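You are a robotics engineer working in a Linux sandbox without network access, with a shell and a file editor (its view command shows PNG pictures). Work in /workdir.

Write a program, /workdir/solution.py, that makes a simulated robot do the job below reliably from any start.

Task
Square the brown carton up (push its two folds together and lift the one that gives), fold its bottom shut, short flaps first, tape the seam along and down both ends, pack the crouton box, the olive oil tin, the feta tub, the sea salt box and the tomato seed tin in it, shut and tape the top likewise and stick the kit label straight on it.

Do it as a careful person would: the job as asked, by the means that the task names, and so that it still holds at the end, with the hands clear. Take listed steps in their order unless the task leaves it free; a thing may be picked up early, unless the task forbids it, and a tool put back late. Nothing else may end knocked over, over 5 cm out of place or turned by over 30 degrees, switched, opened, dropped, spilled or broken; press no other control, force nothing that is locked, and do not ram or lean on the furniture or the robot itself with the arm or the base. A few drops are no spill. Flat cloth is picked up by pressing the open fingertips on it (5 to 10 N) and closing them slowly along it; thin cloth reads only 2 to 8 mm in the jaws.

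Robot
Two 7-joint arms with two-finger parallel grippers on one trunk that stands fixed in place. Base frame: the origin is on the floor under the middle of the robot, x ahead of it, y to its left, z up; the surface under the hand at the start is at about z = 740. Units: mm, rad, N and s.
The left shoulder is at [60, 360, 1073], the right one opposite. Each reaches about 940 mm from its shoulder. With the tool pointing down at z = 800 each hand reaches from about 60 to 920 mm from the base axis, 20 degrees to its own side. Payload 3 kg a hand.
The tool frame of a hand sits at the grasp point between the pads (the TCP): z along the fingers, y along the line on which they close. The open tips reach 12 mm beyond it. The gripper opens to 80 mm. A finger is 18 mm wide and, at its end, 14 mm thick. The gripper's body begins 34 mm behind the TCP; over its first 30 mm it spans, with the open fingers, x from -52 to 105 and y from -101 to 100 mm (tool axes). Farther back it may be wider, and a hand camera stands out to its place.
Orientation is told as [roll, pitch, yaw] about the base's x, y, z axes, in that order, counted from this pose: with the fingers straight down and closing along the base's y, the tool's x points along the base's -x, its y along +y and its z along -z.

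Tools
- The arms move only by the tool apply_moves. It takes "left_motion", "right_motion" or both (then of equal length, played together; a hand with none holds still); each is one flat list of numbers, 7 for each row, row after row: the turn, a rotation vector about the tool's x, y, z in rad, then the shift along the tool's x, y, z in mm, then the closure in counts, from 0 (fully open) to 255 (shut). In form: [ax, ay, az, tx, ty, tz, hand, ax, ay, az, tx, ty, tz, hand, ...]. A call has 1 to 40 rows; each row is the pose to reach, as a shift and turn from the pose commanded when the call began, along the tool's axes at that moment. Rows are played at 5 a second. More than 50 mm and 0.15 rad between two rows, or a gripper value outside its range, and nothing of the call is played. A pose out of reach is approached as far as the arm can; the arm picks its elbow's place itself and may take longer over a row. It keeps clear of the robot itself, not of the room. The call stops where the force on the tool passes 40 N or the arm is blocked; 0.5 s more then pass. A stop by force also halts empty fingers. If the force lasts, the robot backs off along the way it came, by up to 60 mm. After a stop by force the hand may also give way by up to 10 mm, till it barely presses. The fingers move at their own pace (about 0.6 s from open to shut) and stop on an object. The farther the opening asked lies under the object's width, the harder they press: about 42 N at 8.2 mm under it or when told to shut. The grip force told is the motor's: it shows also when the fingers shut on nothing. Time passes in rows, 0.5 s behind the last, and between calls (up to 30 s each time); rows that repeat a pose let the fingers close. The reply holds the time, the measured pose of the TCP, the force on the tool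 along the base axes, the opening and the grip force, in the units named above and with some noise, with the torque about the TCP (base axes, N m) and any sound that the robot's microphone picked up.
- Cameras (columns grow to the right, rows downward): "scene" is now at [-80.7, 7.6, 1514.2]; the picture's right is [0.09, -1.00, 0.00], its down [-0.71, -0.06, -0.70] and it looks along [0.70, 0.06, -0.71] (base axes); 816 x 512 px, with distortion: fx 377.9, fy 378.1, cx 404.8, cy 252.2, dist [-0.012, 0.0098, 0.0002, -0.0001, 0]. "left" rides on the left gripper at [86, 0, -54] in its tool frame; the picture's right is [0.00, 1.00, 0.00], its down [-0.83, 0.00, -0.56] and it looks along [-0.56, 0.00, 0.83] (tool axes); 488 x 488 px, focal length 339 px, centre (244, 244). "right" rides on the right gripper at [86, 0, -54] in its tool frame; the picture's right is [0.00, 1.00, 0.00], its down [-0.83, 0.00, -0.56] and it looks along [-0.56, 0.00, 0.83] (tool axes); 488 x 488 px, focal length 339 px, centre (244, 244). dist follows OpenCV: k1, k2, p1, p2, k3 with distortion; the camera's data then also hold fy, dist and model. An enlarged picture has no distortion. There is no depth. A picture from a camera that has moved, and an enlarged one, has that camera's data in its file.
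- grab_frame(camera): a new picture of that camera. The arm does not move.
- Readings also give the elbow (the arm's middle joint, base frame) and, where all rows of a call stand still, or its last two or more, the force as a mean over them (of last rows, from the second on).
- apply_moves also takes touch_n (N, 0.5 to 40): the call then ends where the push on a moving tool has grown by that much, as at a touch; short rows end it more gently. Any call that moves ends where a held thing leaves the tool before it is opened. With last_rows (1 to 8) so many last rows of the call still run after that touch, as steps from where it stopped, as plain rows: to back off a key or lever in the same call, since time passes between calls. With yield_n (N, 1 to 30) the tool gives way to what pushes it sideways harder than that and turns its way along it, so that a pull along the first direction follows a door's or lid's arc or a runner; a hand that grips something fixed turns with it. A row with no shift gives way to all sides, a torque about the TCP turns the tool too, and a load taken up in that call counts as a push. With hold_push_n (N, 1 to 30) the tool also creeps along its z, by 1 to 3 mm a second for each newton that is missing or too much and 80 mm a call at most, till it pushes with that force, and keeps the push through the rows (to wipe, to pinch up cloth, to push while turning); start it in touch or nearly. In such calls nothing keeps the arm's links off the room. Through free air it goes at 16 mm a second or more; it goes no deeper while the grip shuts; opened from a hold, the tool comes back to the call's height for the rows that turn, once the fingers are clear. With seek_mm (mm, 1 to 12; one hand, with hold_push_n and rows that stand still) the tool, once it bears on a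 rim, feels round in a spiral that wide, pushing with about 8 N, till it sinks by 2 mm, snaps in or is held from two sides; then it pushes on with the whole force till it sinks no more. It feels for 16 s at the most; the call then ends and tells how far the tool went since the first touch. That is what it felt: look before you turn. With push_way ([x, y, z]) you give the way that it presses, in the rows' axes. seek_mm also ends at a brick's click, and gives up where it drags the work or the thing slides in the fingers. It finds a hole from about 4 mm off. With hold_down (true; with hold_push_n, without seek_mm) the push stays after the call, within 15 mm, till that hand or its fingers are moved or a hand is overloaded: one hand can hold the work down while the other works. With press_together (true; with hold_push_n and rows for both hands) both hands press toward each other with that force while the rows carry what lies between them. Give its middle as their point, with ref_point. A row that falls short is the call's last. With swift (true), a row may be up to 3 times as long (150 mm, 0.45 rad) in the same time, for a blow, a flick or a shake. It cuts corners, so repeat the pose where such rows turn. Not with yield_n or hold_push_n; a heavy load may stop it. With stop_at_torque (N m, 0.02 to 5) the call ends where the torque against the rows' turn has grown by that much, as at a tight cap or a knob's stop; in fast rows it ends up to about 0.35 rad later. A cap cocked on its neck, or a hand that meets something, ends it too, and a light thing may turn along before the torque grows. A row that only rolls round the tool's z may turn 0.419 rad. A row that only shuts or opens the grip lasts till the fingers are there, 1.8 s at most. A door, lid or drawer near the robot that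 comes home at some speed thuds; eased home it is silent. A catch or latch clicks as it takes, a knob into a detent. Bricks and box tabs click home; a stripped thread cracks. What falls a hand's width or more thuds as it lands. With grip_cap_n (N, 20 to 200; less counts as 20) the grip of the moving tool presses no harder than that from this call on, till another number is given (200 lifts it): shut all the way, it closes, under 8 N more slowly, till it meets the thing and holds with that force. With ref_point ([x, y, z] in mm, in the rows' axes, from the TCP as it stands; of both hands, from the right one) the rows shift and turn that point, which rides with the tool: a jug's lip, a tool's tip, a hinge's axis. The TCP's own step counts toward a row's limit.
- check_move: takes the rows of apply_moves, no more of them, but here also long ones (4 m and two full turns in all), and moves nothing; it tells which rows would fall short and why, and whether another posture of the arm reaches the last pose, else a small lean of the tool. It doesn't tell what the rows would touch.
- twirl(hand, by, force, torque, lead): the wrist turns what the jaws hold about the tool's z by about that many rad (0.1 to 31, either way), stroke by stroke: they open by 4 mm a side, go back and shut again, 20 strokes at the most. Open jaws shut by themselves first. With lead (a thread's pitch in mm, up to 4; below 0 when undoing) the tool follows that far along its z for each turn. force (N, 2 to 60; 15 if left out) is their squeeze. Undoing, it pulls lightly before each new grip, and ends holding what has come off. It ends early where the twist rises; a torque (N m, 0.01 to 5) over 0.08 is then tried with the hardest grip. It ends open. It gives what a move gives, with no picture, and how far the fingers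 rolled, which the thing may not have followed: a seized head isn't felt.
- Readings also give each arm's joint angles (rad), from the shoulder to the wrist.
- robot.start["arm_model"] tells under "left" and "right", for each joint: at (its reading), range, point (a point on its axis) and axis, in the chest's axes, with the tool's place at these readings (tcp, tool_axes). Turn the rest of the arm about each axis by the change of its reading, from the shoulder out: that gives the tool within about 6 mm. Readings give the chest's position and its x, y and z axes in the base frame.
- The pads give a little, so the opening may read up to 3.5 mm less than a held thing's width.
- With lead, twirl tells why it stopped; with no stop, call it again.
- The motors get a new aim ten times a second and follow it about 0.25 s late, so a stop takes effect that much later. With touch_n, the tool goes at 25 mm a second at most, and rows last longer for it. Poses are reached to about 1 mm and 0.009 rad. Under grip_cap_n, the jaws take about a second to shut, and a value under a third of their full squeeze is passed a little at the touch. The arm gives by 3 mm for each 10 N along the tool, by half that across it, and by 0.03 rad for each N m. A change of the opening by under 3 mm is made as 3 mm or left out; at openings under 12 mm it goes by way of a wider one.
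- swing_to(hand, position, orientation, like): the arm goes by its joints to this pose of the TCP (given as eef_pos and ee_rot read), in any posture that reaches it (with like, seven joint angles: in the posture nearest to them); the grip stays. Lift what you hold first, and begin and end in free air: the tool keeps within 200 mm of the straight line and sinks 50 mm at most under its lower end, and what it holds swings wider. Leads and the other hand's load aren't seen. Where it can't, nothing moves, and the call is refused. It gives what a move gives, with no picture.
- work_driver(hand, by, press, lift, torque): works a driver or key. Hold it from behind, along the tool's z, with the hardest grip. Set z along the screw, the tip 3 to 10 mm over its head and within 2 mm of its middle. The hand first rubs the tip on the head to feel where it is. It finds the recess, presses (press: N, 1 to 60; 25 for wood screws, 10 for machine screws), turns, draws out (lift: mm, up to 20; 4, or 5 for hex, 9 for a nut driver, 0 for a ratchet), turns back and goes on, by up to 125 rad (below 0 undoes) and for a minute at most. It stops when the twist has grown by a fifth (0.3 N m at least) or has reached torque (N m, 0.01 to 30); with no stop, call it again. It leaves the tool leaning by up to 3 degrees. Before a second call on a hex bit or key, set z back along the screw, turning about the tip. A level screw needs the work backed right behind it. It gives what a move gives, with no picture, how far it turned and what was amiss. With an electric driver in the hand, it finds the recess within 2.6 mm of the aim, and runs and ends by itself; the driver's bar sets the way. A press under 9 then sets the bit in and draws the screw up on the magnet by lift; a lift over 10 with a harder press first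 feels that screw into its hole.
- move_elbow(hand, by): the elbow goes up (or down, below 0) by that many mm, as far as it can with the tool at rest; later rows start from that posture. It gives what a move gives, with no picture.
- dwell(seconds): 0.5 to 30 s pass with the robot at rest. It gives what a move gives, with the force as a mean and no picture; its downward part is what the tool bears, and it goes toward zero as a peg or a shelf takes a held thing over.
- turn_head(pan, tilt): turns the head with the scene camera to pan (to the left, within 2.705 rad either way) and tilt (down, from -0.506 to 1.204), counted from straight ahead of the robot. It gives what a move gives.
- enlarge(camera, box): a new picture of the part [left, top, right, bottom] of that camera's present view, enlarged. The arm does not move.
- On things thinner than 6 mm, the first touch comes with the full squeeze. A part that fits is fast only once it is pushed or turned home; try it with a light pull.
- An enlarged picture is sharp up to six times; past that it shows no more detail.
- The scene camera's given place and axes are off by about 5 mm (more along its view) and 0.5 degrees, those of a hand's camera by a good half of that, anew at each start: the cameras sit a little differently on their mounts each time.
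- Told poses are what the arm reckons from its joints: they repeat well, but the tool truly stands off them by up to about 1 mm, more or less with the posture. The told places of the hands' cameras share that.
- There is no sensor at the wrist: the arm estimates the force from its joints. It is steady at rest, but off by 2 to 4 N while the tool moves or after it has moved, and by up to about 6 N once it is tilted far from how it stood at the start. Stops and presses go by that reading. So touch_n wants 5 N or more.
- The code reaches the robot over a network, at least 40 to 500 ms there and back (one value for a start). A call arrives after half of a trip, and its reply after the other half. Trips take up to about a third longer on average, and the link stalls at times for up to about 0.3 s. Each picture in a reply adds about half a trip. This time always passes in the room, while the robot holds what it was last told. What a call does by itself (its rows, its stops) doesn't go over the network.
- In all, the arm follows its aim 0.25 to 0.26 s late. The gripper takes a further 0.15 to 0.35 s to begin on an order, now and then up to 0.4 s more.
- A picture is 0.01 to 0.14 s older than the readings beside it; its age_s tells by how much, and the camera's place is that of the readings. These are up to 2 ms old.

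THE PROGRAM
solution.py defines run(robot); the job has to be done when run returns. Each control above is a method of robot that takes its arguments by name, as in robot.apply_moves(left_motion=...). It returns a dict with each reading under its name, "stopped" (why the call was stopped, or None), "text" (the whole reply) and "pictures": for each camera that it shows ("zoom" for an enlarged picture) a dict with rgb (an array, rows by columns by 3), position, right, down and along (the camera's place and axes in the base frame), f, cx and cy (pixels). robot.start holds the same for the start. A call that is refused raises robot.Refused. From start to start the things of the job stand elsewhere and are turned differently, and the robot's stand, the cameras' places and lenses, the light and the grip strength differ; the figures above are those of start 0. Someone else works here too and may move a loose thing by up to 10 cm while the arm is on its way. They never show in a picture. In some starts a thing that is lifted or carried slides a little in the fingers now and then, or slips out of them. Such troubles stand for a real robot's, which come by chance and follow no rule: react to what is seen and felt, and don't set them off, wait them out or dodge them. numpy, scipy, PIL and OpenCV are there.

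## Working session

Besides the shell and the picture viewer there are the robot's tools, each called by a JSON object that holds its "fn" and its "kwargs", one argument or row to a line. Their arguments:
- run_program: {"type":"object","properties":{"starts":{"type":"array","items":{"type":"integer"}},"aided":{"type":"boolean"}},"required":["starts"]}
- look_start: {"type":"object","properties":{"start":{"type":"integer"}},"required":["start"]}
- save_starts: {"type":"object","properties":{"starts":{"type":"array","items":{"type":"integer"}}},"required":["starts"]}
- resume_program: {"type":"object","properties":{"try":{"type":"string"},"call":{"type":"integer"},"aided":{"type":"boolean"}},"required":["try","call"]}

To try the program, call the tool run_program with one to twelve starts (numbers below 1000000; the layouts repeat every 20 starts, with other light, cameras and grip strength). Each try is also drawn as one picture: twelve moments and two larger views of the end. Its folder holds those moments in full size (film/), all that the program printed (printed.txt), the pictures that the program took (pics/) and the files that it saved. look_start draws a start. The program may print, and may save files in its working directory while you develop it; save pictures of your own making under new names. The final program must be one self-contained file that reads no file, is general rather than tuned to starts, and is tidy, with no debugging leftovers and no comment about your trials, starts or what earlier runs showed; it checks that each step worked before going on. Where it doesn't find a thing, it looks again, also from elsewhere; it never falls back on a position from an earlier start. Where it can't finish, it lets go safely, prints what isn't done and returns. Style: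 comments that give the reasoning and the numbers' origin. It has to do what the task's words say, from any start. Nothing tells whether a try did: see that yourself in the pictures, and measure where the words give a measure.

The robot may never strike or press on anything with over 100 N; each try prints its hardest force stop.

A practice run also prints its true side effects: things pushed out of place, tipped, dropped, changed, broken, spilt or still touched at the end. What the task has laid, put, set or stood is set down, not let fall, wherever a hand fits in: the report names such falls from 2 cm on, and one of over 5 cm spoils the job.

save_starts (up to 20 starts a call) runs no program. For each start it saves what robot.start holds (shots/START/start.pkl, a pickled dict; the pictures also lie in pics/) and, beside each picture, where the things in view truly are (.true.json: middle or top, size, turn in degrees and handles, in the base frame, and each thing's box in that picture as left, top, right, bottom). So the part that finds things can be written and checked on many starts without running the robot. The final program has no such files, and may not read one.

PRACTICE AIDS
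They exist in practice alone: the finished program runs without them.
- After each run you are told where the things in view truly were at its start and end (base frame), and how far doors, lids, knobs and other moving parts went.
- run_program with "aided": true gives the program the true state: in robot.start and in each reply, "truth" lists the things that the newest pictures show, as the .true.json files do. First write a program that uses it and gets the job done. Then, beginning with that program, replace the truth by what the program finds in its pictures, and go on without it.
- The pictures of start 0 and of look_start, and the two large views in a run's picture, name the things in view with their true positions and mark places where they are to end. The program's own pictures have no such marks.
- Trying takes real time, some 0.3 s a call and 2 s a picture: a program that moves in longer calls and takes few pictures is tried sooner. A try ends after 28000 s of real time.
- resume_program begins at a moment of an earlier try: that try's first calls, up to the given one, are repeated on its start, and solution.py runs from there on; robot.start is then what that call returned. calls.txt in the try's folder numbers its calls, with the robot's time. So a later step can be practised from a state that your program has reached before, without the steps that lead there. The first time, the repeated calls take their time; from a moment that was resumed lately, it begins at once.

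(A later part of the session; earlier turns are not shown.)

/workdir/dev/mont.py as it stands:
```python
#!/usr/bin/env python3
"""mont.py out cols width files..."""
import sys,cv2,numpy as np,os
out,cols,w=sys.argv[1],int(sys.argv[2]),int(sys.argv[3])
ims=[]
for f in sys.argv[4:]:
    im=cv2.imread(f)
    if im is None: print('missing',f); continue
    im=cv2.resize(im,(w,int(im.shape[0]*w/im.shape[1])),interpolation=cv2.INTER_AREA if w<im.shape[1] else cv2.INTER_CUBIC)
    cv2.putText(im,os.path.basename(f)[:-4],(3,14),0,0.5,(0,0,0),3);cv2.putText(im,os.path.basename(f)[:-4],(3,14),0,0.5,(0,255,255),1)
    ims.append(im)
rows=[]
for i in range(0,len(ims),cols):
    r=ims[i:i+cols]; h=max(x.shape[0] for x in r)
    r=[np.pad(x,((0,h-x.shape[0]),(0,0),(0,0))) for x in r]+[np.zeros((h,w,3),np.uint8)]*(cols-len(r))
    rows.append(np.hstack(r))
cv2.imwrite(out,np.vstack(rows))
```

{"fn": "resume_program", "kwargs": {
  "try": "runs/060_start4",
  "call": 197,
  "aided": true
}}

```text
start 4: the program ran to its end; ended at 339 s after 30 calls; force stops 0; side effects: none; picture: runs/061_start4/film.png
truly, at the start (base frame, mm): crouton box middle [308.0, 208.0, 760.0], turned 171.0 degrees; brown carton inside top [374.0, 5.0, 828.0], turned -90.0 degrees; olive oil tin middle [323.0, 390.0, 756.0], turned 52.0 degrees; feta tub middle [449.0, 220.0, 758.0], turned -157.0 degrees; sea salt box middle [461.0, 337.0, 756.0], turned -136.0 degrees; tomato seed tin middle [303.0, -574.0, 751.0], turned -4.0 degrees; kit label middle [554.0, 250.0, 815.0], turned -90.0 degrees; leaflet middle [793.0, -110.0, 873.0], turned -90.0 degrees; brown carton back top flap middle [513.0, -165.0, 752.0], turned to 0.0 degrees (shut 90.0, open 0.0); label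 feeder middle [580.0, 250.0, 777.0], turned -90.0 degrees; brown carton back wall middle [419.0, -165.0, 752.0], turned to 178.0 degrees (shut 90.0, open 0.0); brown carton front top flap middle [513.0, 5.0, 742.0], turned to 0.0 degrees (shut 90.0, open 0.0); brown carton left top flap middle [509.0, 40.0, 749.0], turned to 0.0 degrees (shut 90.0, open 0.0); brown carton left wall middle [419.0, 40.0, 749.0], turned to 2.0 degrees (shut 90.0, open 0.0); green tape gun middle [448.0, -406.0, 769.0], turned 2.0 degrees; brown carton back bottom flap middle [325.0, -165.0, 752.0], turned to 0.0 degrees (shut 90.0, open 0.0)
truly, at the end (base frame, mm): brown carton middle [336.0, -58.0, 876.0], turned -71.0 degrees; crouton box middle [307.0, 209.0, 760.0], turned 171.0 degrees; brown carton inside top [418.0, -30.0, 921.0], turned -71.0 degrees; olive oil tin middle [323.0, 390.0, 756.0], turned 52.0 degrees; feta tub middle [449.0, 220.0, 758.0], turned -157.0 degrees; sea salt box middle [461.0, 337.0, 756.0], turned -136.0 degrees; tomato seed tin middle [303.0, -574.0, 751.0], turned -4.0 degrees; kit label middle [382.0, -55.0, 930.0], turned -161.0 degrees; brown carton left bottom flap middle [393.0, 44.0, 923.0], turned to 89.9 degrees (shut 90.0, open 0.0); brown carton front bottom flap middle [377.0, -44.0, 927.0], turned to 90.2 degrees (shut 90.0, open 0.0); brown carton back bottom flap middle [460.0, -16.0, 927.0], turned to 90.2 degrees (shut 90.0, open 0.0); brown carton left wall middle [379.0, 85.0, 876.0], turned to 89.9 degrees (shut 90.0, open 0.0); brown carton right bottom flap middle [444.0, -105.0, 923.0], turned to 89.9 degrees (shut 90.0, open 0.0); brown carton back wall middle [500.0, -2.0, 876.0], turned to 90.1 degrees (shut 90.0, open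 0.0); brown carton right wall middle [458.0, -145.0, 876.0], turned to 89.9 degrees (shut 90.0, open 0.0); brown carton left top flap middle [379.0, 85.0, 787.0], turned to 0.0 degrees (shut 90.0, open 0.0)
truly, parts that move: brown carton back top flap turns from 90 (shut) to 0 (open) degrees: 0 at the start, 0 to 1.2 on the way, 1.2 at the end; brown carton back wall turns from 90 (shut) to 0 (open) degrees: 178 at the start, 90.1 to 178 on the way, 90.1 at the end; brown carton front top flap turns from 90 (shut) to 0 (open) degrees: 0 at the start, 0 to 1 on the way, 1 at the end; brown carton left top flap turns from 90 (shut) to 0 (open) degrees: 0 at the start, 0 to 0 on the way, 0 at the end; brown carton left wall turns from 90 (shut) to 0 (open) degrees: 2 at the start, 2 to 89.9 on the way, 89.9 at the end; brown carton back bottom flap turns from 90 (shut) to 0 (open) degrees: 0 at the start, 0 to 90.3 on the way, 90.2 at the end; brown carton right wall turns from 90 (shut) to 0 (open) degrees: 89.9 at the start, 89.9 to 89.9 on the way, 89.9 at the end; brown carton right top flap turns from 90 (shut) to 0 (open) degrees: -0 at the start, -0 to -0 on the way, -0 at the end
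jmove right 3 t 7.2 0.7:0.04 1.4:0.01 2.0:0.00
0.6087901378117189
jmove left 4 t 6.8 0.5:0.02 1.0:0.03 1.5:0.04 2.1:0.03
near t 323.8 l:436 -78 1033 F -1 -2 2 o0 r:482 -446 1075 F -0 1 -1 o80
     C 394 -94 876 y-61 t90; bbf=90; bw=90; fbf=90; lbf=90; lw=90; rbf=90; rw=90
 (array([-42., -28.,  58.]), -151.0, 67)
touch t 326.1 l:433 -71 1013 F 0 -2 2 o0 r:482 -446 1075 F 0 0 -1 o80
     C 394 -94 876 y-61 t90; bbf=90; bw=90; fbf=90; lbf=90; lw=90; rbf=90; rw=90
 (array([-42., -34.,  48.]), -151.0, 48)
half t 328.8 l:422 -53 978 F -1 -1 2 o0 r:482 -446 1075 F -1 0 0 o80
     C 394 -94 876 y-61 t90; bbf=90; bw=90; fbf=90; lbf=90; lw=90; rbf=90; rw=90
 (array([-43., -22.,  30.]), -151.0, 20)
laid t 331.0 l:415 -41 960 F 2 -9 20 o1 r:482 -446 1075 F -0 0 -0 o80
     C 389 -88 876 y-62 t90; bbf=90; bw=90; fbf=90; ftf=1; lbf=90; lw=90; rbf=90; rw=90
 (array([-44., -11.,  22.]), -151.0, 1)
open t 334.5 l:414 -39 952 F -0 -2 2 o12 r:482 -446 1075 F 0 1 -0 o80
     C 392 -90 876 y-61 t90; bbf=90; bw=90; fbf=90; ftf=1; lbf=90; lw=90; rbf=90; rw=90
 (array([-42.,  -8.,  16.]), -151.0, 0)
back t 336.9 l:405 -22 987 F -0 -2 1 o12 r:483 -446 1075 F 2 -1 0 o80
     C 354 -48 901 y-72 t99; bbf=90; bw=90; fbf=90; ftf=1; lbf=90; lw=90; rbf=90; rw=90
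 (array([-54.,  21.,  42.]), -162.0, 9)
gone t 339.1 l:379 24 1049 F -1 -1 0 o12 r:483 -446 1076 F -0 1 -1 o80
     C 336 -58 876 y-71 t90; bbf=90; bw=90; fbf=90; lbf=90; lw=90; rbf=90; rw=90
 (array([-78.,  41.,   8.]), -161.0, 1)
```

```bash
cd /workdir; python dev/mont.py /tmp/m.png 4 400 runs/061_start4/s0*.png; tail -22 runs/061_start4/calls.txt | tr '\n' ';'
```

```text
206 323.8 s apply_moves;207 323.9 s grab_frame;208 324.0 s enlarge;209 324.1 s enlarge;210 326.1 s apply_moves;211 326.2 s enlarge;212 326.3 s enlarge;213 328.8 s apply_moves;214 328.8 s enlarge;215 329.0 s enlarge;216 331.0 s apply_moves;217 331.1 s enlarge;218 331.2 s enlarge;219 334.5 s apply_moves;220 334.5 s enlarge;221 334.6 s enlarge;222 336.9 s apply_moves;223 336.9 s enlarge;224 337.1 s enlarge;225 339.1 s apply_moves;226 339.1 s enlarge;227 339.2 s enlarge;
```

View /tmp/m.png

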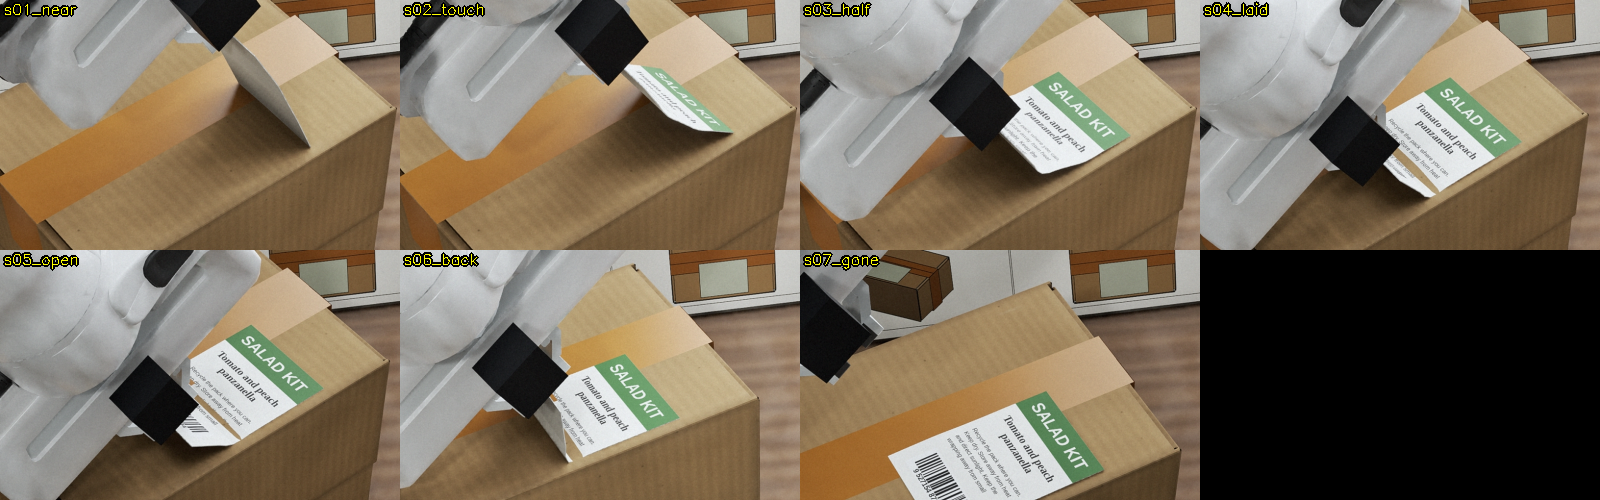

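```bash
cd /workdir
cat dev/lib0.py dev/e32.py > solution.py
```

```text
(no output)
```

{"fn": "run_program", "kwargs": {
  "starts": [1,2,3,4,5,7,8,9],
  "aided": true
}}

```text
start 1: the program ran to its end; ended at 22 s after 19 calls; force stops 0; side effects: none; picture: runs/062_start1/film.png
truly, at the start (base frame, mm): brown carton middle [510.0, 135.0, 742.0], turned -79.0 degrees; crouton box middle [337.0, 300.0, 760.0], turned -90.0 degrees; brown carton inside top [467.0, 127.0, 828.0], turned -79.0 degrees; olive oil tin middle [407.0, 422.0, 756.0], turned 167.0 degrees; feta tub middle [436.0, 326.0, 758.0], turned 173.0 degrees; sea salt box middle [517.0, 467.0, 756.0], turned 128.0 degrees; tomato seed tin middle [409.0, -481.0, 751.0], turned 133.0 degrees; kit label middle [630.0, 371.0, 815.0], turned -110.0 degrees; brown carton back wall middle [543.0, -31.0, 752.0], turned to 178.0 degrees (shut 90.0, open 0.0); brown carton back bottom flap middle [451.0, -50.0, 752.0], turned to 0.0 degrees (shut 90.0, open 0.0); brown carton back top flap middle [635.0, -13.0, 752.0], turned to 0.0 degrees (shut 90.0, open 0.0); brown carton front bottom flap middle [418.0, 117.0, 742.0], turned to 0.0 degrees (shut 90.0, open 0.0); brown carton left wall middle [504.0, 170.0, 749.0], turned to 2.0 degrees (shut 90.0, open 0.0); brown carton front top flap middle [602.0, 153.0, 742.0], turned to 0.0 degrees (shut 90.0, open 0.0); brown carton left bottom flap middle [415.0, 152.0, 749.0], turned to 0.0 degrees (shut 90.0, open 0.0); brown carton left top flap middle [592.0, 187.0, 749.0], turned to 0.0 degrees (shut 90.0, open 0.0)
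truly, at the end (base frame, mm): brown carton middle [510.0, 135.0, 742.0], turned -79.0 degrees; crouton box middle [337.0, 300.0, 760.0], turned -90.0 degrees; brown carton inside top [467.0, 127.0, 828.0], turned -79.0 degrees; olive oil tin middle [407.0, 422.0, 756.0], turned 167.0 degrees; feta tub middle [436.0, 326.0, 758.0], turned 173.0 degrees; sea salt box middle [517.0, 467.0, 756.0], turned 128.0 degrees; tomato seed tin middle [409.0, -481.0, 751.0], turned 133.0 degrees; kit label middle [630.0, 371.0, 815.0], turned -110.0 degrees; green tape gun middle [466.0, -285.0, 769.0], turned 5.0 degrees; label feeder middle [655.0, 362.0, 777.0], turned -110.0 degrees; brown carton left wall middle [504.0, 170.0, 749.0], turned to 2.0 degrees (shut 90.0, open 0.0); brown carton left top flap middle [592.0, 187.0, 749.0], turned to 0.0 degrees (shut 90.0, open 0.0); brown carton front top flap middle [602.0, 153.0, 742.0], turned to 0.0 degrees (shut 90.0, open 0.0); brown carton left bottom flap middle [415.0, 152.0, 749.0], turned to 0.0 degrees (shut 90.0, open 0.0); brown carton front bottom flap middle [418.0, 117.0, 742.0], turned to 0.0 degrees (shut 90.0, open 0.0); brown carton right bottom flap middle [462.0, -83.0, 745.0], turned to -0.0 degrees (shut 90.0, open 0.0)
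truly, parts that move: brown carton back wall turns from 90 (shut) to 0 (open) degrees: 178 at the start, 178 to 178 on the way, 178 at the end; brown carton back bottom flap turns from 90 (shut) to 0 (open) degrees: 0 at the start, 0 to 0 on the way, 0 at the end; brown carton back top flap turns from 90 (shut) to 0 (open) degrees: 0 at the start, 0 to 0 on the way, 0 at the end; brown carton front bottom flap turns from 90 (shut) to 0 (open) degrees: 0 at the start, 0 to 0 on the way, 0 at the end; brown carton left wall turns from 90 (shut) to 0 (open) degrees: 2 at the start, 2 to 2 on the way, 2 at the end; brown carton front top flap turns from 90 (shut) to 0 (open) degrees: 0 at the start, 0 to 0 on the way, 0 at the end; brown carton left bottom flap turns from 90 (shut) to 0 (open) degrees: 0 at the start, 0 to 0 on the way, 0 at the end; brown carton left top flap turns from 90 (shut) to 0 (open) degrees: 0 at the start, 0 to 0 on the way, 0 at the end

start 2: the program ran to its end; ended at 18 s after 19 calls; force stops 0; side effects: none; picture: runs/062_start2/film.png
truly, at the start (base frame, mm): crouton box middle [381.0, 219.0, 760.0], turned -172.0 degrees; brown carton inside top [424.0, 55.0, 828.0], turned -90.0 degrees; olive oil tin middle [372.0, 395.0, 756.0], turned -105.0 degrees; feta tub middle [470.0, 442.0, 758.0], turned 61.0 degrees; sea salt box middle [500.0, 321.0, 756.0], turned -105.0 degrees; tomato seed tin middle [444.0, -480.0, 751.0], turned -121.0 degrees; kit label middle [604.0, 300.0, 815.0], turned -90.0 degrees; brown carton back wall middle [469.0, -115.0, 752.0], turned to 178.0 degrees (shut 90.0, open 0.0); brown carton back top flap middle [563.0, -115.0, 752.0], turned to 0.0 degrees (shut 90.0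, open 0.0); brown carton back bottom flap middle [375.0, -115.0, 752.0], turned to 0.0 degrees (shut 90.0, open 0.0); brown carton left wall middle [469.0, 90.0, 749.0], turned to 2.0 degrees (shut 90.0, open 0.0); brown carton front top flap middle [563.0, 55.0, 742.0], turned to 0.0 degrees (shut 90.0, open 0.0); brown carton left top flap middle [559.0, 90.0, 749.0], turned to 0.0 degrees (shut 90.0, open 0.0); brown carton front bottom flap middle [375.0, 55.0, 742.0], turned to 0.0 degrees (shut 90.0, open 0.0); brown carton left bottom flap middle [379.0, 90.0, 749.0], turned to 0.0 degrees (shut 90.0, open 0.0); label feeder middle [630.0, 300.0, 777.0], turned -90.0 degrees
truly, at the end (base frame, mm): brown carton middle [469.0, 55.0, 742.0], turned -90.0 degrees; crouton box middle [381.0, 219.0, 760.0], turned -172.0 degrees; brown carton inside top [424.0, 55.0, 828.0], turned -90.0 degrees; olive oil tin middle [372.0, 395.0, 756.0], turned -105.0 degrees; feta tub middle [470.0, 442.0, 758.0], turned 61.0 degrees; sea salt box middle [500.0, 321.0, 756.0], turned -105.0 degrees; tomato seed tin middle [444.0, -480.0, 751.0], turned -121.0 degrees; kit label middle [604.0, 300.0, 815.0], turned -90.0 degrees; green tape gun middle [498.0, -356.0, 769.0], turned 2.0 degrees; label feeder middle [630.0, 300.0, 777.0], turned -90.0 degrees; brown carton right top flap middle [559.0, -150.0, 745.0], turned to -0.0 degrees (shut 90.0, open 0.0); brown carton right wall middle [469.0, -150.0, 745.0], turned to 2.0 degrees (shut 90.0, open 0.0); brown carton back top flap middle [563.0, -115.0, 752.0], turned to 0.0 degrees (shut 90.0, open 0.0); brown carton back wall middle [469.0, -115.0, 752.0], turned to 178.0 degrees (shut 90.0, open 0.0); brown carton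 right bottom flap middle [379.0, -150.0, 745.0], turned to -0.0 degrees (shut 90.0, open 0.0); brown carton left top flap middle [559.0, 90.0, 749.0], turned to 0.0 degrees (shut 90.0, open 0.0)
truly, parts that move: brown carton back wall turns from 90 (shut) to 0 (open) degrees: 178 at the start, 178 to 178 on the way, 178 at the end; brown carton back top flap turns from 90 (shut) to 0 (open) degrees: 0 at the start, 0 to 0 on the way, 0 at the end; brown carton back bottom flap turns from 90 (shut) to 0 (open) degrees: 0 at the start, 0 to 0 on the way, 0 at the end; brown carton left wall turns from 90 (shut) to 0 (open) degrees: 2 at the start, 2 to 2 on the way, 2 at the end; brown carton front top flap turns from 90 (shut) to 0 (open) degrees: 0 at the start, 0 to 0 on the way, 0 at the end; brown carton left top flap turns from 90 (shut) to 0 (open) degrees: 0 at the start, 0 to 0 on the way, 0 at the end; brown carton front bottom flap turns from 90 (shut) to 0 (open) degrees: 0 at the start, 0 to 0 on the way, 0 at the end; brown carton left bottom flap turns from 90 (shut) to 0 (open) degrees: 0 at the start, 0 to 0 on the way, 0 at the end

start 3: the program ran to its end; ended at 18 s after 19 calls; force stops 0; side effects: none; picture: runs/062_start3/film.png
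truly, at the start (base frame, mm): brown carton middle [474.0, 64.0, 742.0], turned -72.0 degrees; crouton box middle [367.0, 305.0, 760.0], turned 94.0 degrees; brown carton inside top [432.0, 50.0, 828.0], turned -72.0 degrees; olive oil tin middle [340.0, 504.0, 756.0], turned 75.0 degrees; feta tub middle [682.0, 144.0, 758.0], turned -105.0 degrees; sea salt box middle [514.0, 451.0, 756.0], turned 94.0 degrees; tomato seed tin middle [341.0, -470.0, 751.0], turned -102.0 degrees; kit label middle [624.0, 312.0, 815.0], turned -86.0 degrees; brown carton back wall middle [528.0, -97.0, 752.0], turned to 178.0 degrees (shut 90.0, open 0.0); brown carton back bottom flap middle [439.0, -126.0, 752.0], turned to 0.0 degrees (shut 90.0, open 0.0); brown carton back top flap middle [617.0, -67.0, 752.0], turned to 0.0 degrees (shut 90.0, open 0.0); brown carton front bottom flap middle [385.0, 35.0, 742.0], turned to 0.0 degrees (shut 90.0, open 0.0); brown carton left wall middle [463.0, 98.0, 749.0], turned to 2.0 degrees (shut 90.0, open 0.0); brown carton left bottom flap middle [378.0, 69.0, 749.0], turned to 0.0 degrees (shut 90.0, open 0.0); label feeder middle [650.0, 314.0, 777.0], turned -86.0 degrees; brown carton front top flap middle [563.0, 94.0, 742.0], turned to 0.0 degrees (shut 90.0, open 0.0)
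truly, at the end (base frame, mm): brown carton middle [474.0, 64.0, 742.0], turned -72.0 degrees; crouton box middle [367.0, 305.0, 760.0], turned 94.0 degrees; brown carton inside top [432.0, 50.0, 828.0], turned -72.0 degrees; olive oil tin middle [340.0, 504.0, 756.0], turned 75.0 degrees; feta tub middle [682.0, 144.0, 758.0], turned -105.0 degrees; sea salt box middle [514.0, 451.0, 756.0], turned 94.0 degrees; tomato seed tin middle [341.0, -470.0, 751.0], turned -102.0 degrees; kit label middle [624.0, 312.0, 815.0], turned -86.0 degrees; green tape gun middle [562.0, -320.0, 769.0], turned -8.0 degrees; label feeder middle [650.0, 314.0, 777.0], turned -86.0 degrees; brown carton right bottom flap middle [453.0, -158.0, 745.0], turned to -0.0 degrees (shut 90.0, open 0.0); brown carton left top flap middle [548.0, 126.0, 749.0], turned to 0.0 degrees (shut 90.0, open 0.0); brown carton right wall middle [539.0, -130.0, 745.0], turned to 2.0 degrees (shut 90.0, open 0.0); brown carton back bottom flap middle [439.0, -126.0, 752.0], turned to 0.0 degrees (shut 90.0, open 0.0); brown carton back wall middle [528.0, -97.0, 752.0], turned to 178.0 degrees (shut 90.0, open 0.0); brown carton left wall middle [463.0, 98.0, 749.0], turned to 2.0 degrees (shut 90.0, open 0.0)
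truly, parts that move: brown carton back wall turns from 90 (shut) to 0 (open) degrees: 178 at the start, 178 to 178 on the way, 178 at the end; brown carton back bottom flap turns from 90 (shut) to 0 (open) degrees: 0 at the start, 0 to 0 on the way, 0 at the end; brown carton back top flap turns from 90 (shut) to 0 (open) degrees: 0 at the start, 0 to 0 on the way, 0 at the end; brown carton front bottom flap turns from 90 (shut) to 0 (open) degrees: 0 at the start, 0 to 0 on the way, 0 at the end; brown carton left wall turns from 90 (shut) to 0 (open) degrees: 2 at the start, 2 to 2 on the way, 2 at the end; brown carton left bottom flap turns from 90 (shut) to 0 (open) degrees: 0 at the start, 0 to 0 on the way, 0 at the end; brown carton front top flap turns from 90 (shut) to 0 (open) degrees: 0 at the start, 0 to 0 on the way, 0 at the end; brown carton right bottom flap turns from 90 (shut) to 0 (open) degrees: -0 at the start, -0 to -0 on the way, -0 at the end

start 4: the program ran to its end; ended at 18 s after 19 calls; force stops 0; side effects: none; picture: runs/062_start4/film.png
truly, at the start (base frame, mm): crouton box middle [308.0, 208.0, 760.0], turned 171.0 degrees; brown carton inside top [374.0, 5.0, 828.0], turned -90.0 degrees; olive oil tin middle [323.0, 390.0, 756.0], turned 52.0 degrees; feta tub middle [449.0, 220.0, 758.0], turned -157.0 degrees; sea salt box middle [461.0, 337.0, 756.0], turned -136.0 degrees; tomato seed tin middle [303.0, -574.0, 751.0], turned -4.0 degrees; kit label middle [554.0, 250.0, 815.0], turned -90.0 degrees; leaflet middle [793.0, -110.0, 873.0], turned -90.0 degrees; brown carton back top flap middle [513.0, -165.0, 752.0], turned to 0.0 degrees (shut 90.0, open 0.0); label feeder middle [580.0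, 250.0, 777.0], turned -90.0 degrees; brown carton back wall middle [419.0, -165.0, 752.0], turned to 178.0 degrees (shut 90.0, open 0.0); brown carton front top flap middle [513.0, 5.0, 742.0], turned to 0.0 degrees (shut 90.0, open 0.0); brown carton left top flap middle [509.0, 40.0, 749.0], turned to 0.0 degrees (shut 90.0, open 0.0); brown carton left wall middle [419.0, 40.0, 749.0], turned to 2.0 degrees (shut 90.0, open 0.0); green tape gun middle [448.0, -406.0, 769.0], turned 2.0 degrees; brown carton back bottom flap middle [325.0, -165.0, 752.0], turned to 0.0 degrees (shut 90.0, open 0.0)
truly, at the end (base frame, mm): brown carton middle [419.0, 5.0, 742.0], turned -90.0 degrees; crouton box middle [308.0, 208.0, 760.0], turned 171.0 degrees; brown carton inside top [374.0, 5.0, 828.0], turned -90.0 degrees; olive oil tin middle [323.0, 390.0, 756.0], turned 52.0 degrees; feta tub middle [449.0, 220.0, 758.0], turned -157.0 degrees; sea salt box middle [461.0, 337.0, 756.0], turned -136.0 degrees; tomato seed tin middle [303.0, -574.0, 751.0], turned -4.0 degrees; kit label middle [554.0, 250.0, 815.0], turned -90.0 degrees; label feeder middle [580.0, 250.0, 777.0], turned -90.0 degrees; green tape gun middle [448.0, -406.0, 769.0], turned 2.0 degrees; brown carton right top flap middle [509.0, -200.0, 745.0], turned to -0.0 degrees (shut 90.0, open 0.0); brown carton back top flap middle [513.0, -165.0, 752.0], turned to 0.0 degrees (shut 90.0, open 0.0); brown carton right wall middle [419.0, -200.0, 745.0], turned to 2.0 degrees (shut 90.0, open 0.0); brown carton back wall middle [419.0, -165.0, 752.0], turned to 178.0 degrees (shut 90.0, open 0.0); brown carton right bottom flap middle [329.0, -200.0, 745.0], turned to -0.0 degrees (shut 90.0, open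 0.0); brown carton back bottom flap middle [325.0, -165.0, 752.0], turned to 0.0 degrees (shut 90.0, open 0.0)
truly, parts that move: brown carton back top flap turns from 90 (shut) to 0 (open) degrees: 0 at the start, 0 to 0 on the way, 0 at the end; brown carton back wall turns from 90 (shut) to 0 (open) degrees: 178 at the start, 178 to 178 on the way, 178 at the end; brown carton front top flap turns from 90 (shut) to 0 (open) degrees: 0 at the start, 0 to 0 on the way, 0 at the end; brown carton left top flap turns from 90 (shut) to 0 (open) degrees: 0 at the start, 0 to 0 on the way, 0 at the end; brown carton left wall turns from 90 (shut) to 0 (open) degrees: 2 at the start, 2 to 2 on the way, 2 at the end; brown carton back bottom flap turns from 90 (shut) to 0 (open) degrees: 0 at the start, 0 to 0 on the way, 0 at the end; brown carton right bottom flap turns from 90 (shut) to 0 (open) degrees: -0 at the start, -0 to -0 on the way, -0 at the end; brown carton right wall turns from 90 (shut) to 0 (open) degrees: 2 at the start, 2 to 2 on the way, 2 at the end

start 5: the program ran to its end; ended at 29 s after 19 calls; force stops 0; side effects: none; picture: runs/062_start5/film.png
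truly, at the start (base frame, mm): brown carton middle [441.0, 158.0, 742.0], turned -83.0 degrees; crouton box middle [444.0, 377.0, 760.0], turned -10.0 degrees; brown carton inside top [396.0, 153.0, 828.0], turned -83.0 degrees; olive oil tin middle [410.0, 487.0, 756.0], turned -56.0 degrees; feta tub middle [586.0, 334.0, 758.0], turned 7.0 degrees; sea salt box middle [511.0, 492.0, 756.0], turned 11.0 degrees; tomato seed tin middle [452.0, -438.0, 751.0], turned -84.0 degrees; kit label middle [633.0, 450.0, 815.0], turned -90.0 degrees; brown carton back wall middle [460.0, -11.0, 752.0], turned to 178.0 degrees (shut 90.0, open 0.0); brown carton back top flap middle [553.0, 0.0, 752.0], turned to 0.0 degrees (shut 90.0, open 0.0); label feeder middle [659.0, 451.0, 777.0], turned -90.0 degrees; brown carton back bottom flap middle [367.0, -22.0, 752.0], turned to 0.0 degrees (shut 90.0, open 0.0); brown carton front top flap middle [534.0, 169.0, 742.0], turned to 0.0 degrees (shut 90.0, open 0.0); brown carton left wall middle [437.0, 193.0, 749.0], turned to 2.0 degrees (shut 90.0, open 0.0); brown carton left top flap middle [526.0, 203.0, 749.0], turned to 0.0 degrees (shut 90.0, open 0.0); brown carton front bottom flap middle [348.0, 147.0, 742.0], turned to 0.0 degrees (shut 90.0, open 0.0)
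truly, at the end (base frame, mm): brown carton middle [441.0, 158.0, 742.0], turned -83.0 degrees; crouton box middle [444.0, 377.0, 760.0], turned -10.0 degrees; brown carton inside top [396.0, 153.0, 828.0], turned -83.0 degrees; olive oil tin middle [410.0, 487.0, 756.0], turned -56.0 degrees; feta tub middle [586.0, 334.0, 758.0], turned 7.0 degrees; sea salt box middle [511.0, 492.0, 756.0], turned 11.0 degrees; tomato seed tin middle [452.0, -438.0, 751.0], turned -84.0 degrees; kit label middle [633.0, 450.0, 815.0], turned -90.0 degrees; green tape gun middle [630.0, -267.0, 769.0], turned 5.0 degrees; brown carton left top flap middle [526.0, 203.0, 749.0], turned to 0.0 degrees (shut 90.0, open 0.0); brown carton left wall middle [437.0, 193.0, 749.0], turned to 2.0 degrees (shut 90.0, open 0.0); brown carton front top flap middle [534.0, 169.0, 742.0], turned to 0.0 degrees (shut 90.0, open 0.0); label feeder middle [659.0, 451.0, 777.0], turned -90.0 degrees; brown carton left bottom flap middle [347.0, 183.0, 749.0], turned to 0.0 degrees (shut 90.0, open 0.0); planter pot middle [519.0, -545.0, 769.0], turned -90.0 degrees; brown carton front bottom flap middle [348.0, 147.0, 742.0], turned to 0.0 degrees (shut 90.0, open 0.0)
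truly, parts that move: brown carton back wall turns from 90 (shut) to 0 (open) degrees: 178 at the start, 178 to 178 on the way, 178 at the end; brown carton back top flap turns from 90 (shut) to 0 (open) degrees: 0 at the start, 0 to 0 on the way, 0 at the end; brown carton back bottom flap turns from 90 (shut) to 0 (open) degrees: 0 at the start, 0 to 0 on the way, 0 at the end; brown carton front top flap turns from 90 (shut) to 0 (open) degrees: 0 at the start, 0 to 0 on the way, 0 at the end; brown carton left wall turns from 90 (shut) to 0 (open) degrees: 2 at the start, 2 to 2 on the way, 2 at the end; brown carton left top flap turns from 90 (shut) to 0 (open) degrees: 0 at the start, 0 to 0 on the way, 0 at the end; brown carton front bottom flap turns from 90 (shut) to 0 (open) degrees: 0 at the start, 0 to 0 on the way, 0 at the end; brown carton left bottom flap turns from 90 (shut) to 0 (open) degrees: 0 at the start, 0 to 0 on the way, 0 at the end

start 7: the program ran to its end; ended at 19 s after 19 calls; force stops 0; side effects: none; picture: runs/062_start7/film.png
truly, at the start (base frame, mm): brown carton middle [460.0, 118.0, 742.0], turned -65.0 degrees; crouton box middle [435.0, 322.0, 760.0], turned 87.0 degrees; brown carton inside top [420.0, 99.0, 828.0], turned -65.0 degrees; olive oil tin middle [555.0, 365.0, 756.0], turned 139.0 degrees; feta tub middle [640.0, 493.0, 758.0], turned -170.0 degrees; sea salt box middle [410.0, 568.0, 756.0], turned 32.0 degrees; tomato seed tin middle [560.0, -419.0, 751.0], turned 141.0 degrees; kit label middle [695.0, 339.0, 815.0], turned -71.0 degrees; brown carton back wall middle [532.0, -36.0, 752.0], turned to 178.0 degrees (shut 90.0, open 0.0); brown carton back top flap middle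 [617.0, 4.0, 752.0], turned to 0.0 degrees (shut 90.0, open 0.0); brown carton back bottom flap middle [448.0, -76.0, 752.0], turned to 0.0 degrees (shut 90.0, open 0.0); green tape gun middle [562.0, -214.0, 769.0], turned -11.0 degrees; brown carton front top flap middle [545.0, 158.0, 742.0], turned to 0.0 degrees (shut 90.0, open 0.0); brown carton left wall middle [445.0, 149.0, 749.0], turned to 2.0 degrees (shut 90.0, open 0.0); brown carton front bottom flap middle [375.0, 78.0, 742.0], turned to 0.0 degrees (shut 90.0, open 0.0); brown carton left top flap middle [526.0, 188.0, 749.0], turned to 0.0 degrees (shut 90.0, open 0.0)
truly, at the end (base frame, mm): brown carton middle [460.0, 118.0, 742.0], turned -65.0 degrees; crouton box middle [435.0, 322.0, 760.0], turned 87.0 degrees; brown carton inside top [420.0, 99.0, 828.0], turned -65.0 degrees; olive oil tin middle [555.0, 365.0, 756.0], turned 139.0 degrees; feta tub middle [640.0, 493.0, 758.0], turned -170.0 degrees; sea salt box middle [410.0, 568.0, 756.0], turned 32.0 degrees; tomato seed tin middle [560.0, -419.0, 751.0], turned 141.0 degrees; kit label middle [695.0, 339.0, 815.0], turned -71.0 degrees; green tape gun middle [562.0, -214.0, 769.0], turned -11.0 degrees; brown carton left top flap middle [526.0, 188.0, 749.0], turned to 0.0 degrees (shut 90.0, open 0.0); brown carton front top flap middle [545.0, 158.0, 742.0], turned to 0.0 degrees (shut 90.0, open 0.0); label feeder middle [719.0, 347.0, 777.0], turned -71.0 degrees; brown carton left wall middle [445.0, 149.0, 749.0], turned to 2.0 degrees (shut 90.0, open 0.0); brown carton right bottom flap middle [466.0, -106.0, 745.0], turned to -0.0 degrees (shut 90.0, open 0.0); planter pot middle [519.0, -545.0, 769.0], turned -90.0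 degrees; brown carton back bottom flap middle [448.0, -76.0, 752.0], turned to 0.0 degrees (shut 90.0, open 0.0)
truly, parts that move: brown carton back wall turns from 90 (shut) to 0 (open) degrees: 178 at the start, 178 to 178 on the way, 178 at the end; brown carton back top flap turns from 90 (shut) to 0 (open) degrees: 0 at the start, 0 to 0 on the way, 0 at the end; brown carton back bottom flap turns from 90 (shut) to 0 (open) degrees: 0 at the start, 0 to 0 on the way, 0 at the end; brown carton front top flap turns from 90 (shut) to 0 (open) degrees: 0 at the start, 0 to 0 on the way, 0 at the end; brown carton left wall turns from 90 (shut) to 0 (open) degrees: 2 at the start, 2 to 2 on the way, 2 at the end; brown carton front bottom flap turns from 90 (shut) to 0 (open) degrees: 0 at the start, 0 to 0 on the way, 0 at the end; brown carton left top flap turns from 90 (shut) to 0 (open) degrees: 0 at the start, 0 to 0 on the way, 0 at the end; brown carton left bottom flap turns from 90 (shut) to 0 (open) degrees: 0 at the start, 0 to 0 on the way, 0 at the end

start 8: the program ran to its end; ended at 19 s after 19 calls; force stops 0; side effects: none; picture: runs/062_start8/film.png
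truly, at the start (base frame, mm): crouton box middle [461.0, 245.0, 760.0], turned 66.0 degrees; brown carton inside top [485.0, 23.0, 828.0], turned -89.0 degrees; olive oil tin middle [567.0, 353.0, 756.0], turned -102.0 degrees; feta tub middle [562.0, 242.0, 758.0], turned 115.0 degrees; sea salt box middle [752.0, 124.0, 756.0], turned -23.0 degrees; tomato seed tin middle [453.0, -524.0, 751.0], turned 164.0 degrees; kit label middle [698.0, 310.0, 815.0], turned -94.0 degrees; label feeder middle [724.0, 308.0, 777.0], turned -94.0 degrees; brown carton back top flap middle [627.0, -144.0, 752.0], turned to 0.0 degrees (shut 90.0, open 0.0); brown carton back wall middle [533.0, -146.0, 752.0], turned to 178.0 degrees (shut 90.0, open 0.0); folded green t-shirt middle [566.0, 635.0, 771.0], turned -89.0 degrees; brown carton front top flap middle [623.0, 26.0, 742.0], turned to 0.0 degrees (shut 90.0, open 0.0); brown carton back bottom flap middle [439.0, -148.0, 752.0], turned to 0.0 degrees (shut 90.0, open 0.0); brown carton left top flap middle [619.0, 61.0, 749.0], turned to 0.0 degrees (shut 90.0, open 0.0); folded green t-shirt middle [569.0, 640.0, 750.0], turned -91.0 degrees; brown carton left wall middle [529.0, 59.0, 749.0], turned to 2.0 degrees (shut 90.0, open 0.0)
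truly, at the end (base frame, mm): brown carton middle [529.0, 24.0, 742.0], turned -89.0 degrees; crouton box middle [461.0, 245.0, 760.0], turned 66.0 degrees; brown carton inside top [485.0, 23.0, 828.0], turned -89.0 degrees; olive oil tin middle [567.0, 353.0, 756.0], turned -102.0 degrees; feta tub middle [562.0, 242.0, 758.0], turned 115.0 degrees; sea salt box middle [752.0, 124.0, 756.0], turned -23.0 degrees; tomato seed tin middle [453.0, -524.0, 751.0], turned 164.0 degrees; kit label middle [698.0, 310.0, 815.0], turned -94.0 degrees; green tape gun middle [592.0, -391.0, 769.0], turned -7.0 degrees; brown carton right wall middle [534.0, -181.0, 745.0], turned to 2.0 degrees (shut 90.0, open 0.0); brown carton right bottom flap middle [444.0, -183.0, 745.0], turned to -0.0 degrees (shut 90.0, open 0.0); brown carton back wall middle [533.0, -146.0, 752.0], turned to 178.0 degrees (shut 90.0, open 0.0); label feeder middle [724.0, 308.0, 777.0], turned -94.0 degrees; brown carton back bottom flap middle [439.0, -148.0, 752.0], turned to 0.0 degrees (shut 90.0, open 0.0); brown carton right top flap middle [624.0, -179.0, 745.0], turned to -0.0 degrees (shut 90.0, open 0.0); brown carton back top flap middle [627.0, -144.0, 752.0], turned to 0.0 degrees (shut 90.0, open 0.0)
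truly, parts that move: brown carton back top flap turns from 90 (shut) to 0 (open) degrees: 0 at the start, 0 to 0 on the way, 0 at the end; brown carton back wall turns from 90 (shut) to 0 (open) degrees: 178 at the start, 178 to 178 on the way, 178 at the end; brown carton front top flap turns from 90 (shut) to 0 (open) degrees: 0 at the start, 0 to 0 on the way, 0 at the end; brown carton back bottom flap turns from 90 (shut) to 0 (open) degrees: 0 at the start, 0 to 0 on the way, 0 at the end; brown carton left top flap turns from 90 (shut) to 0 (open) degrees: 0 at the start, 0 to 0 on the way, 0 at the end; brown carton left wall turns from 90 (shut) to 0 (open) degrees: 2 at the start, 2 to 2 on the way, 2 at the end; brown carton front bottom flap turns from 90 (shut) to 0 (open) degrees: 0 at the start, 0 to 0 on the way, 0 at the end; brown carton right bottom flap turns from 90 (shut) to 0 (open) degrees: -0 at the start, -0 to -0 on the way, -0 at the end

start 9: the program ran to its end; ended at 17 s after 19 calls; force stops 0; side effects: none; picture: runs/062_start9/film.png
truly, at the start (base frame, mm): brown carton middle [529.0, 152.0, 742.0], turned -73.0 degrees; crouton box middle [418.0, 368.0, 760.0], turned -11.0 degrees; brown carton inside top [487.0, 139.0, 828.0], turned -73.0 degrees; olive oil tin middle [629.0, 536.0, 756.0], turned -41.0 degrees; feta tub middle [414.0, 465.0, 758.0], turned -56.0 degrees; sea salt box middle [588.0, 373.0, 756.0], turned 86.0 degrees; tomato seed tin middle [461.0, -409.0, 751.0], turned 2.0 degrees; kit label middle [720.0, 395.0, 815.0], turned -126.0 degrees; brown carton back bottom flap middle [489.0, -38.0, 752.0], turned to 0.0 degrees (shut 90.0, open 0.0); brown carton back wall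 middle [579.0, -11.0, 752.0], turned to 178.0 degrees (shut 90.0, open 0.0); green tape gun middle [537.0, -224.0, 769.0], turned 23.0 degrees; brown carton front bottom flap middle [439.0, 125.0, 742.0], turned to 0.0 degrees (shut 90.0, open 0.0); brown carton back top flap middle [668.0, 17.0, 752.0], turned to 0.0 degrees (shut 90.0, open 0.0); brown carton left bottom flap middle [433.0, 159.0, 749.0], turned to 0.0 degrees (shut 90.0, open 0.0); brown carton left wall middle [519.0, 185.0, 749.0], turned to 2.0 degrees (shut 90.0, open 0.0); brown carton left top flap middle [605.0, 212.0, 749.0], turned to 0.0 degrees (shut 90.0, open 0.0)
truly, at the end (base frame, mm): brown carton middle [529.0, 152.0, 742.0], turned -73.0 degrees; crouton box middle [418.0, 368.0, 760.0], turned -11.0 degrees; brown carton inside top [487.0, 139.0, 828.0], turned -73.0 degrees; olive oil tin middle [629.0, 536.0, 756.0], turned -41.0 degrees; feta tub middle [414.0, 465.0, 758.0], turned -56.0 degrees; sea salt box middle [588.0, 373.0, 756.0], turned 86.0 degrees; tomato seed tin middle [461.0, -409.0, 751.0], turned 2.0 degrees; kit label middle [720.0, 395.0, 815.0], turned -126.0 degrees; green tape gun middle [537.0, -224.0, 769.0], turned 23.0 degrees; brown carton left wall middle [519.0, 185.0, 749.0], turned to 2.0 degrees (shut 90.0, open 0.0); brown carton left top flap middle [605.0, 212.0, 749.0], turned to 0.0 degrees (shut 90.0, open 0.0); brown carton left bottom flap middle [433.0, 159.0, 749.0], turned to 0.0 degrees (shut 90.0, open 0.0); brown carton front top flap middle [619.0, 179.0, 742.0], turned to 0.0 degrees (shut 90.0, open 0.0); label feeder middle [741.0, 380.0, 777.0], turned -126.0 degrees; brown carton front bottom flap middle [439.0, 125.0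, 742.0], turned to 0.0 degrees (shut 90.0, open 0.0); planter pot middle [519.0, -545.0, 769.0], turned -90.0 degrees
truly, parts that move: brown carton back bottom flap turns from 90 (shut) to 0 (open) degrees: 0 at the start, 0 to 0 on the way, 0 at the end; brown carton back wall turns from 90 (shut) to 0 (open) degrees: 178 at the start, 178 to 178 on the way, 178 at the end; brown carton front bottom flap turns from 90 (shut) to 0 (open) degrees: 0 at the start, 0 to 0 on the way, 0 at the end; brown carton back top flap turns from 90 (shut) to 0 (open) degrees: 0 at the start, 0 to 0 on the way, 0 at the end; brown carton left bottom flap turns from 90 (shut) to 0 (open) degrees: 0 at the start, 0 to 0 on the way, 0 at the end; brown carton left wall turns from 90 (shut) to 0 (open) degrees: 2 at the start, 2 to 2 on the way, 2 at the end; brown carton left top flap turns from 90 (shut) to 0 (open) degrees: 0 at the start, 0 to 0 on the way, 0 at the end; brown carton front top flap turns from 90 (shut) to 0 (open) degrees: 0 at the start, 0 to 0 on the way, 0 at the end
```

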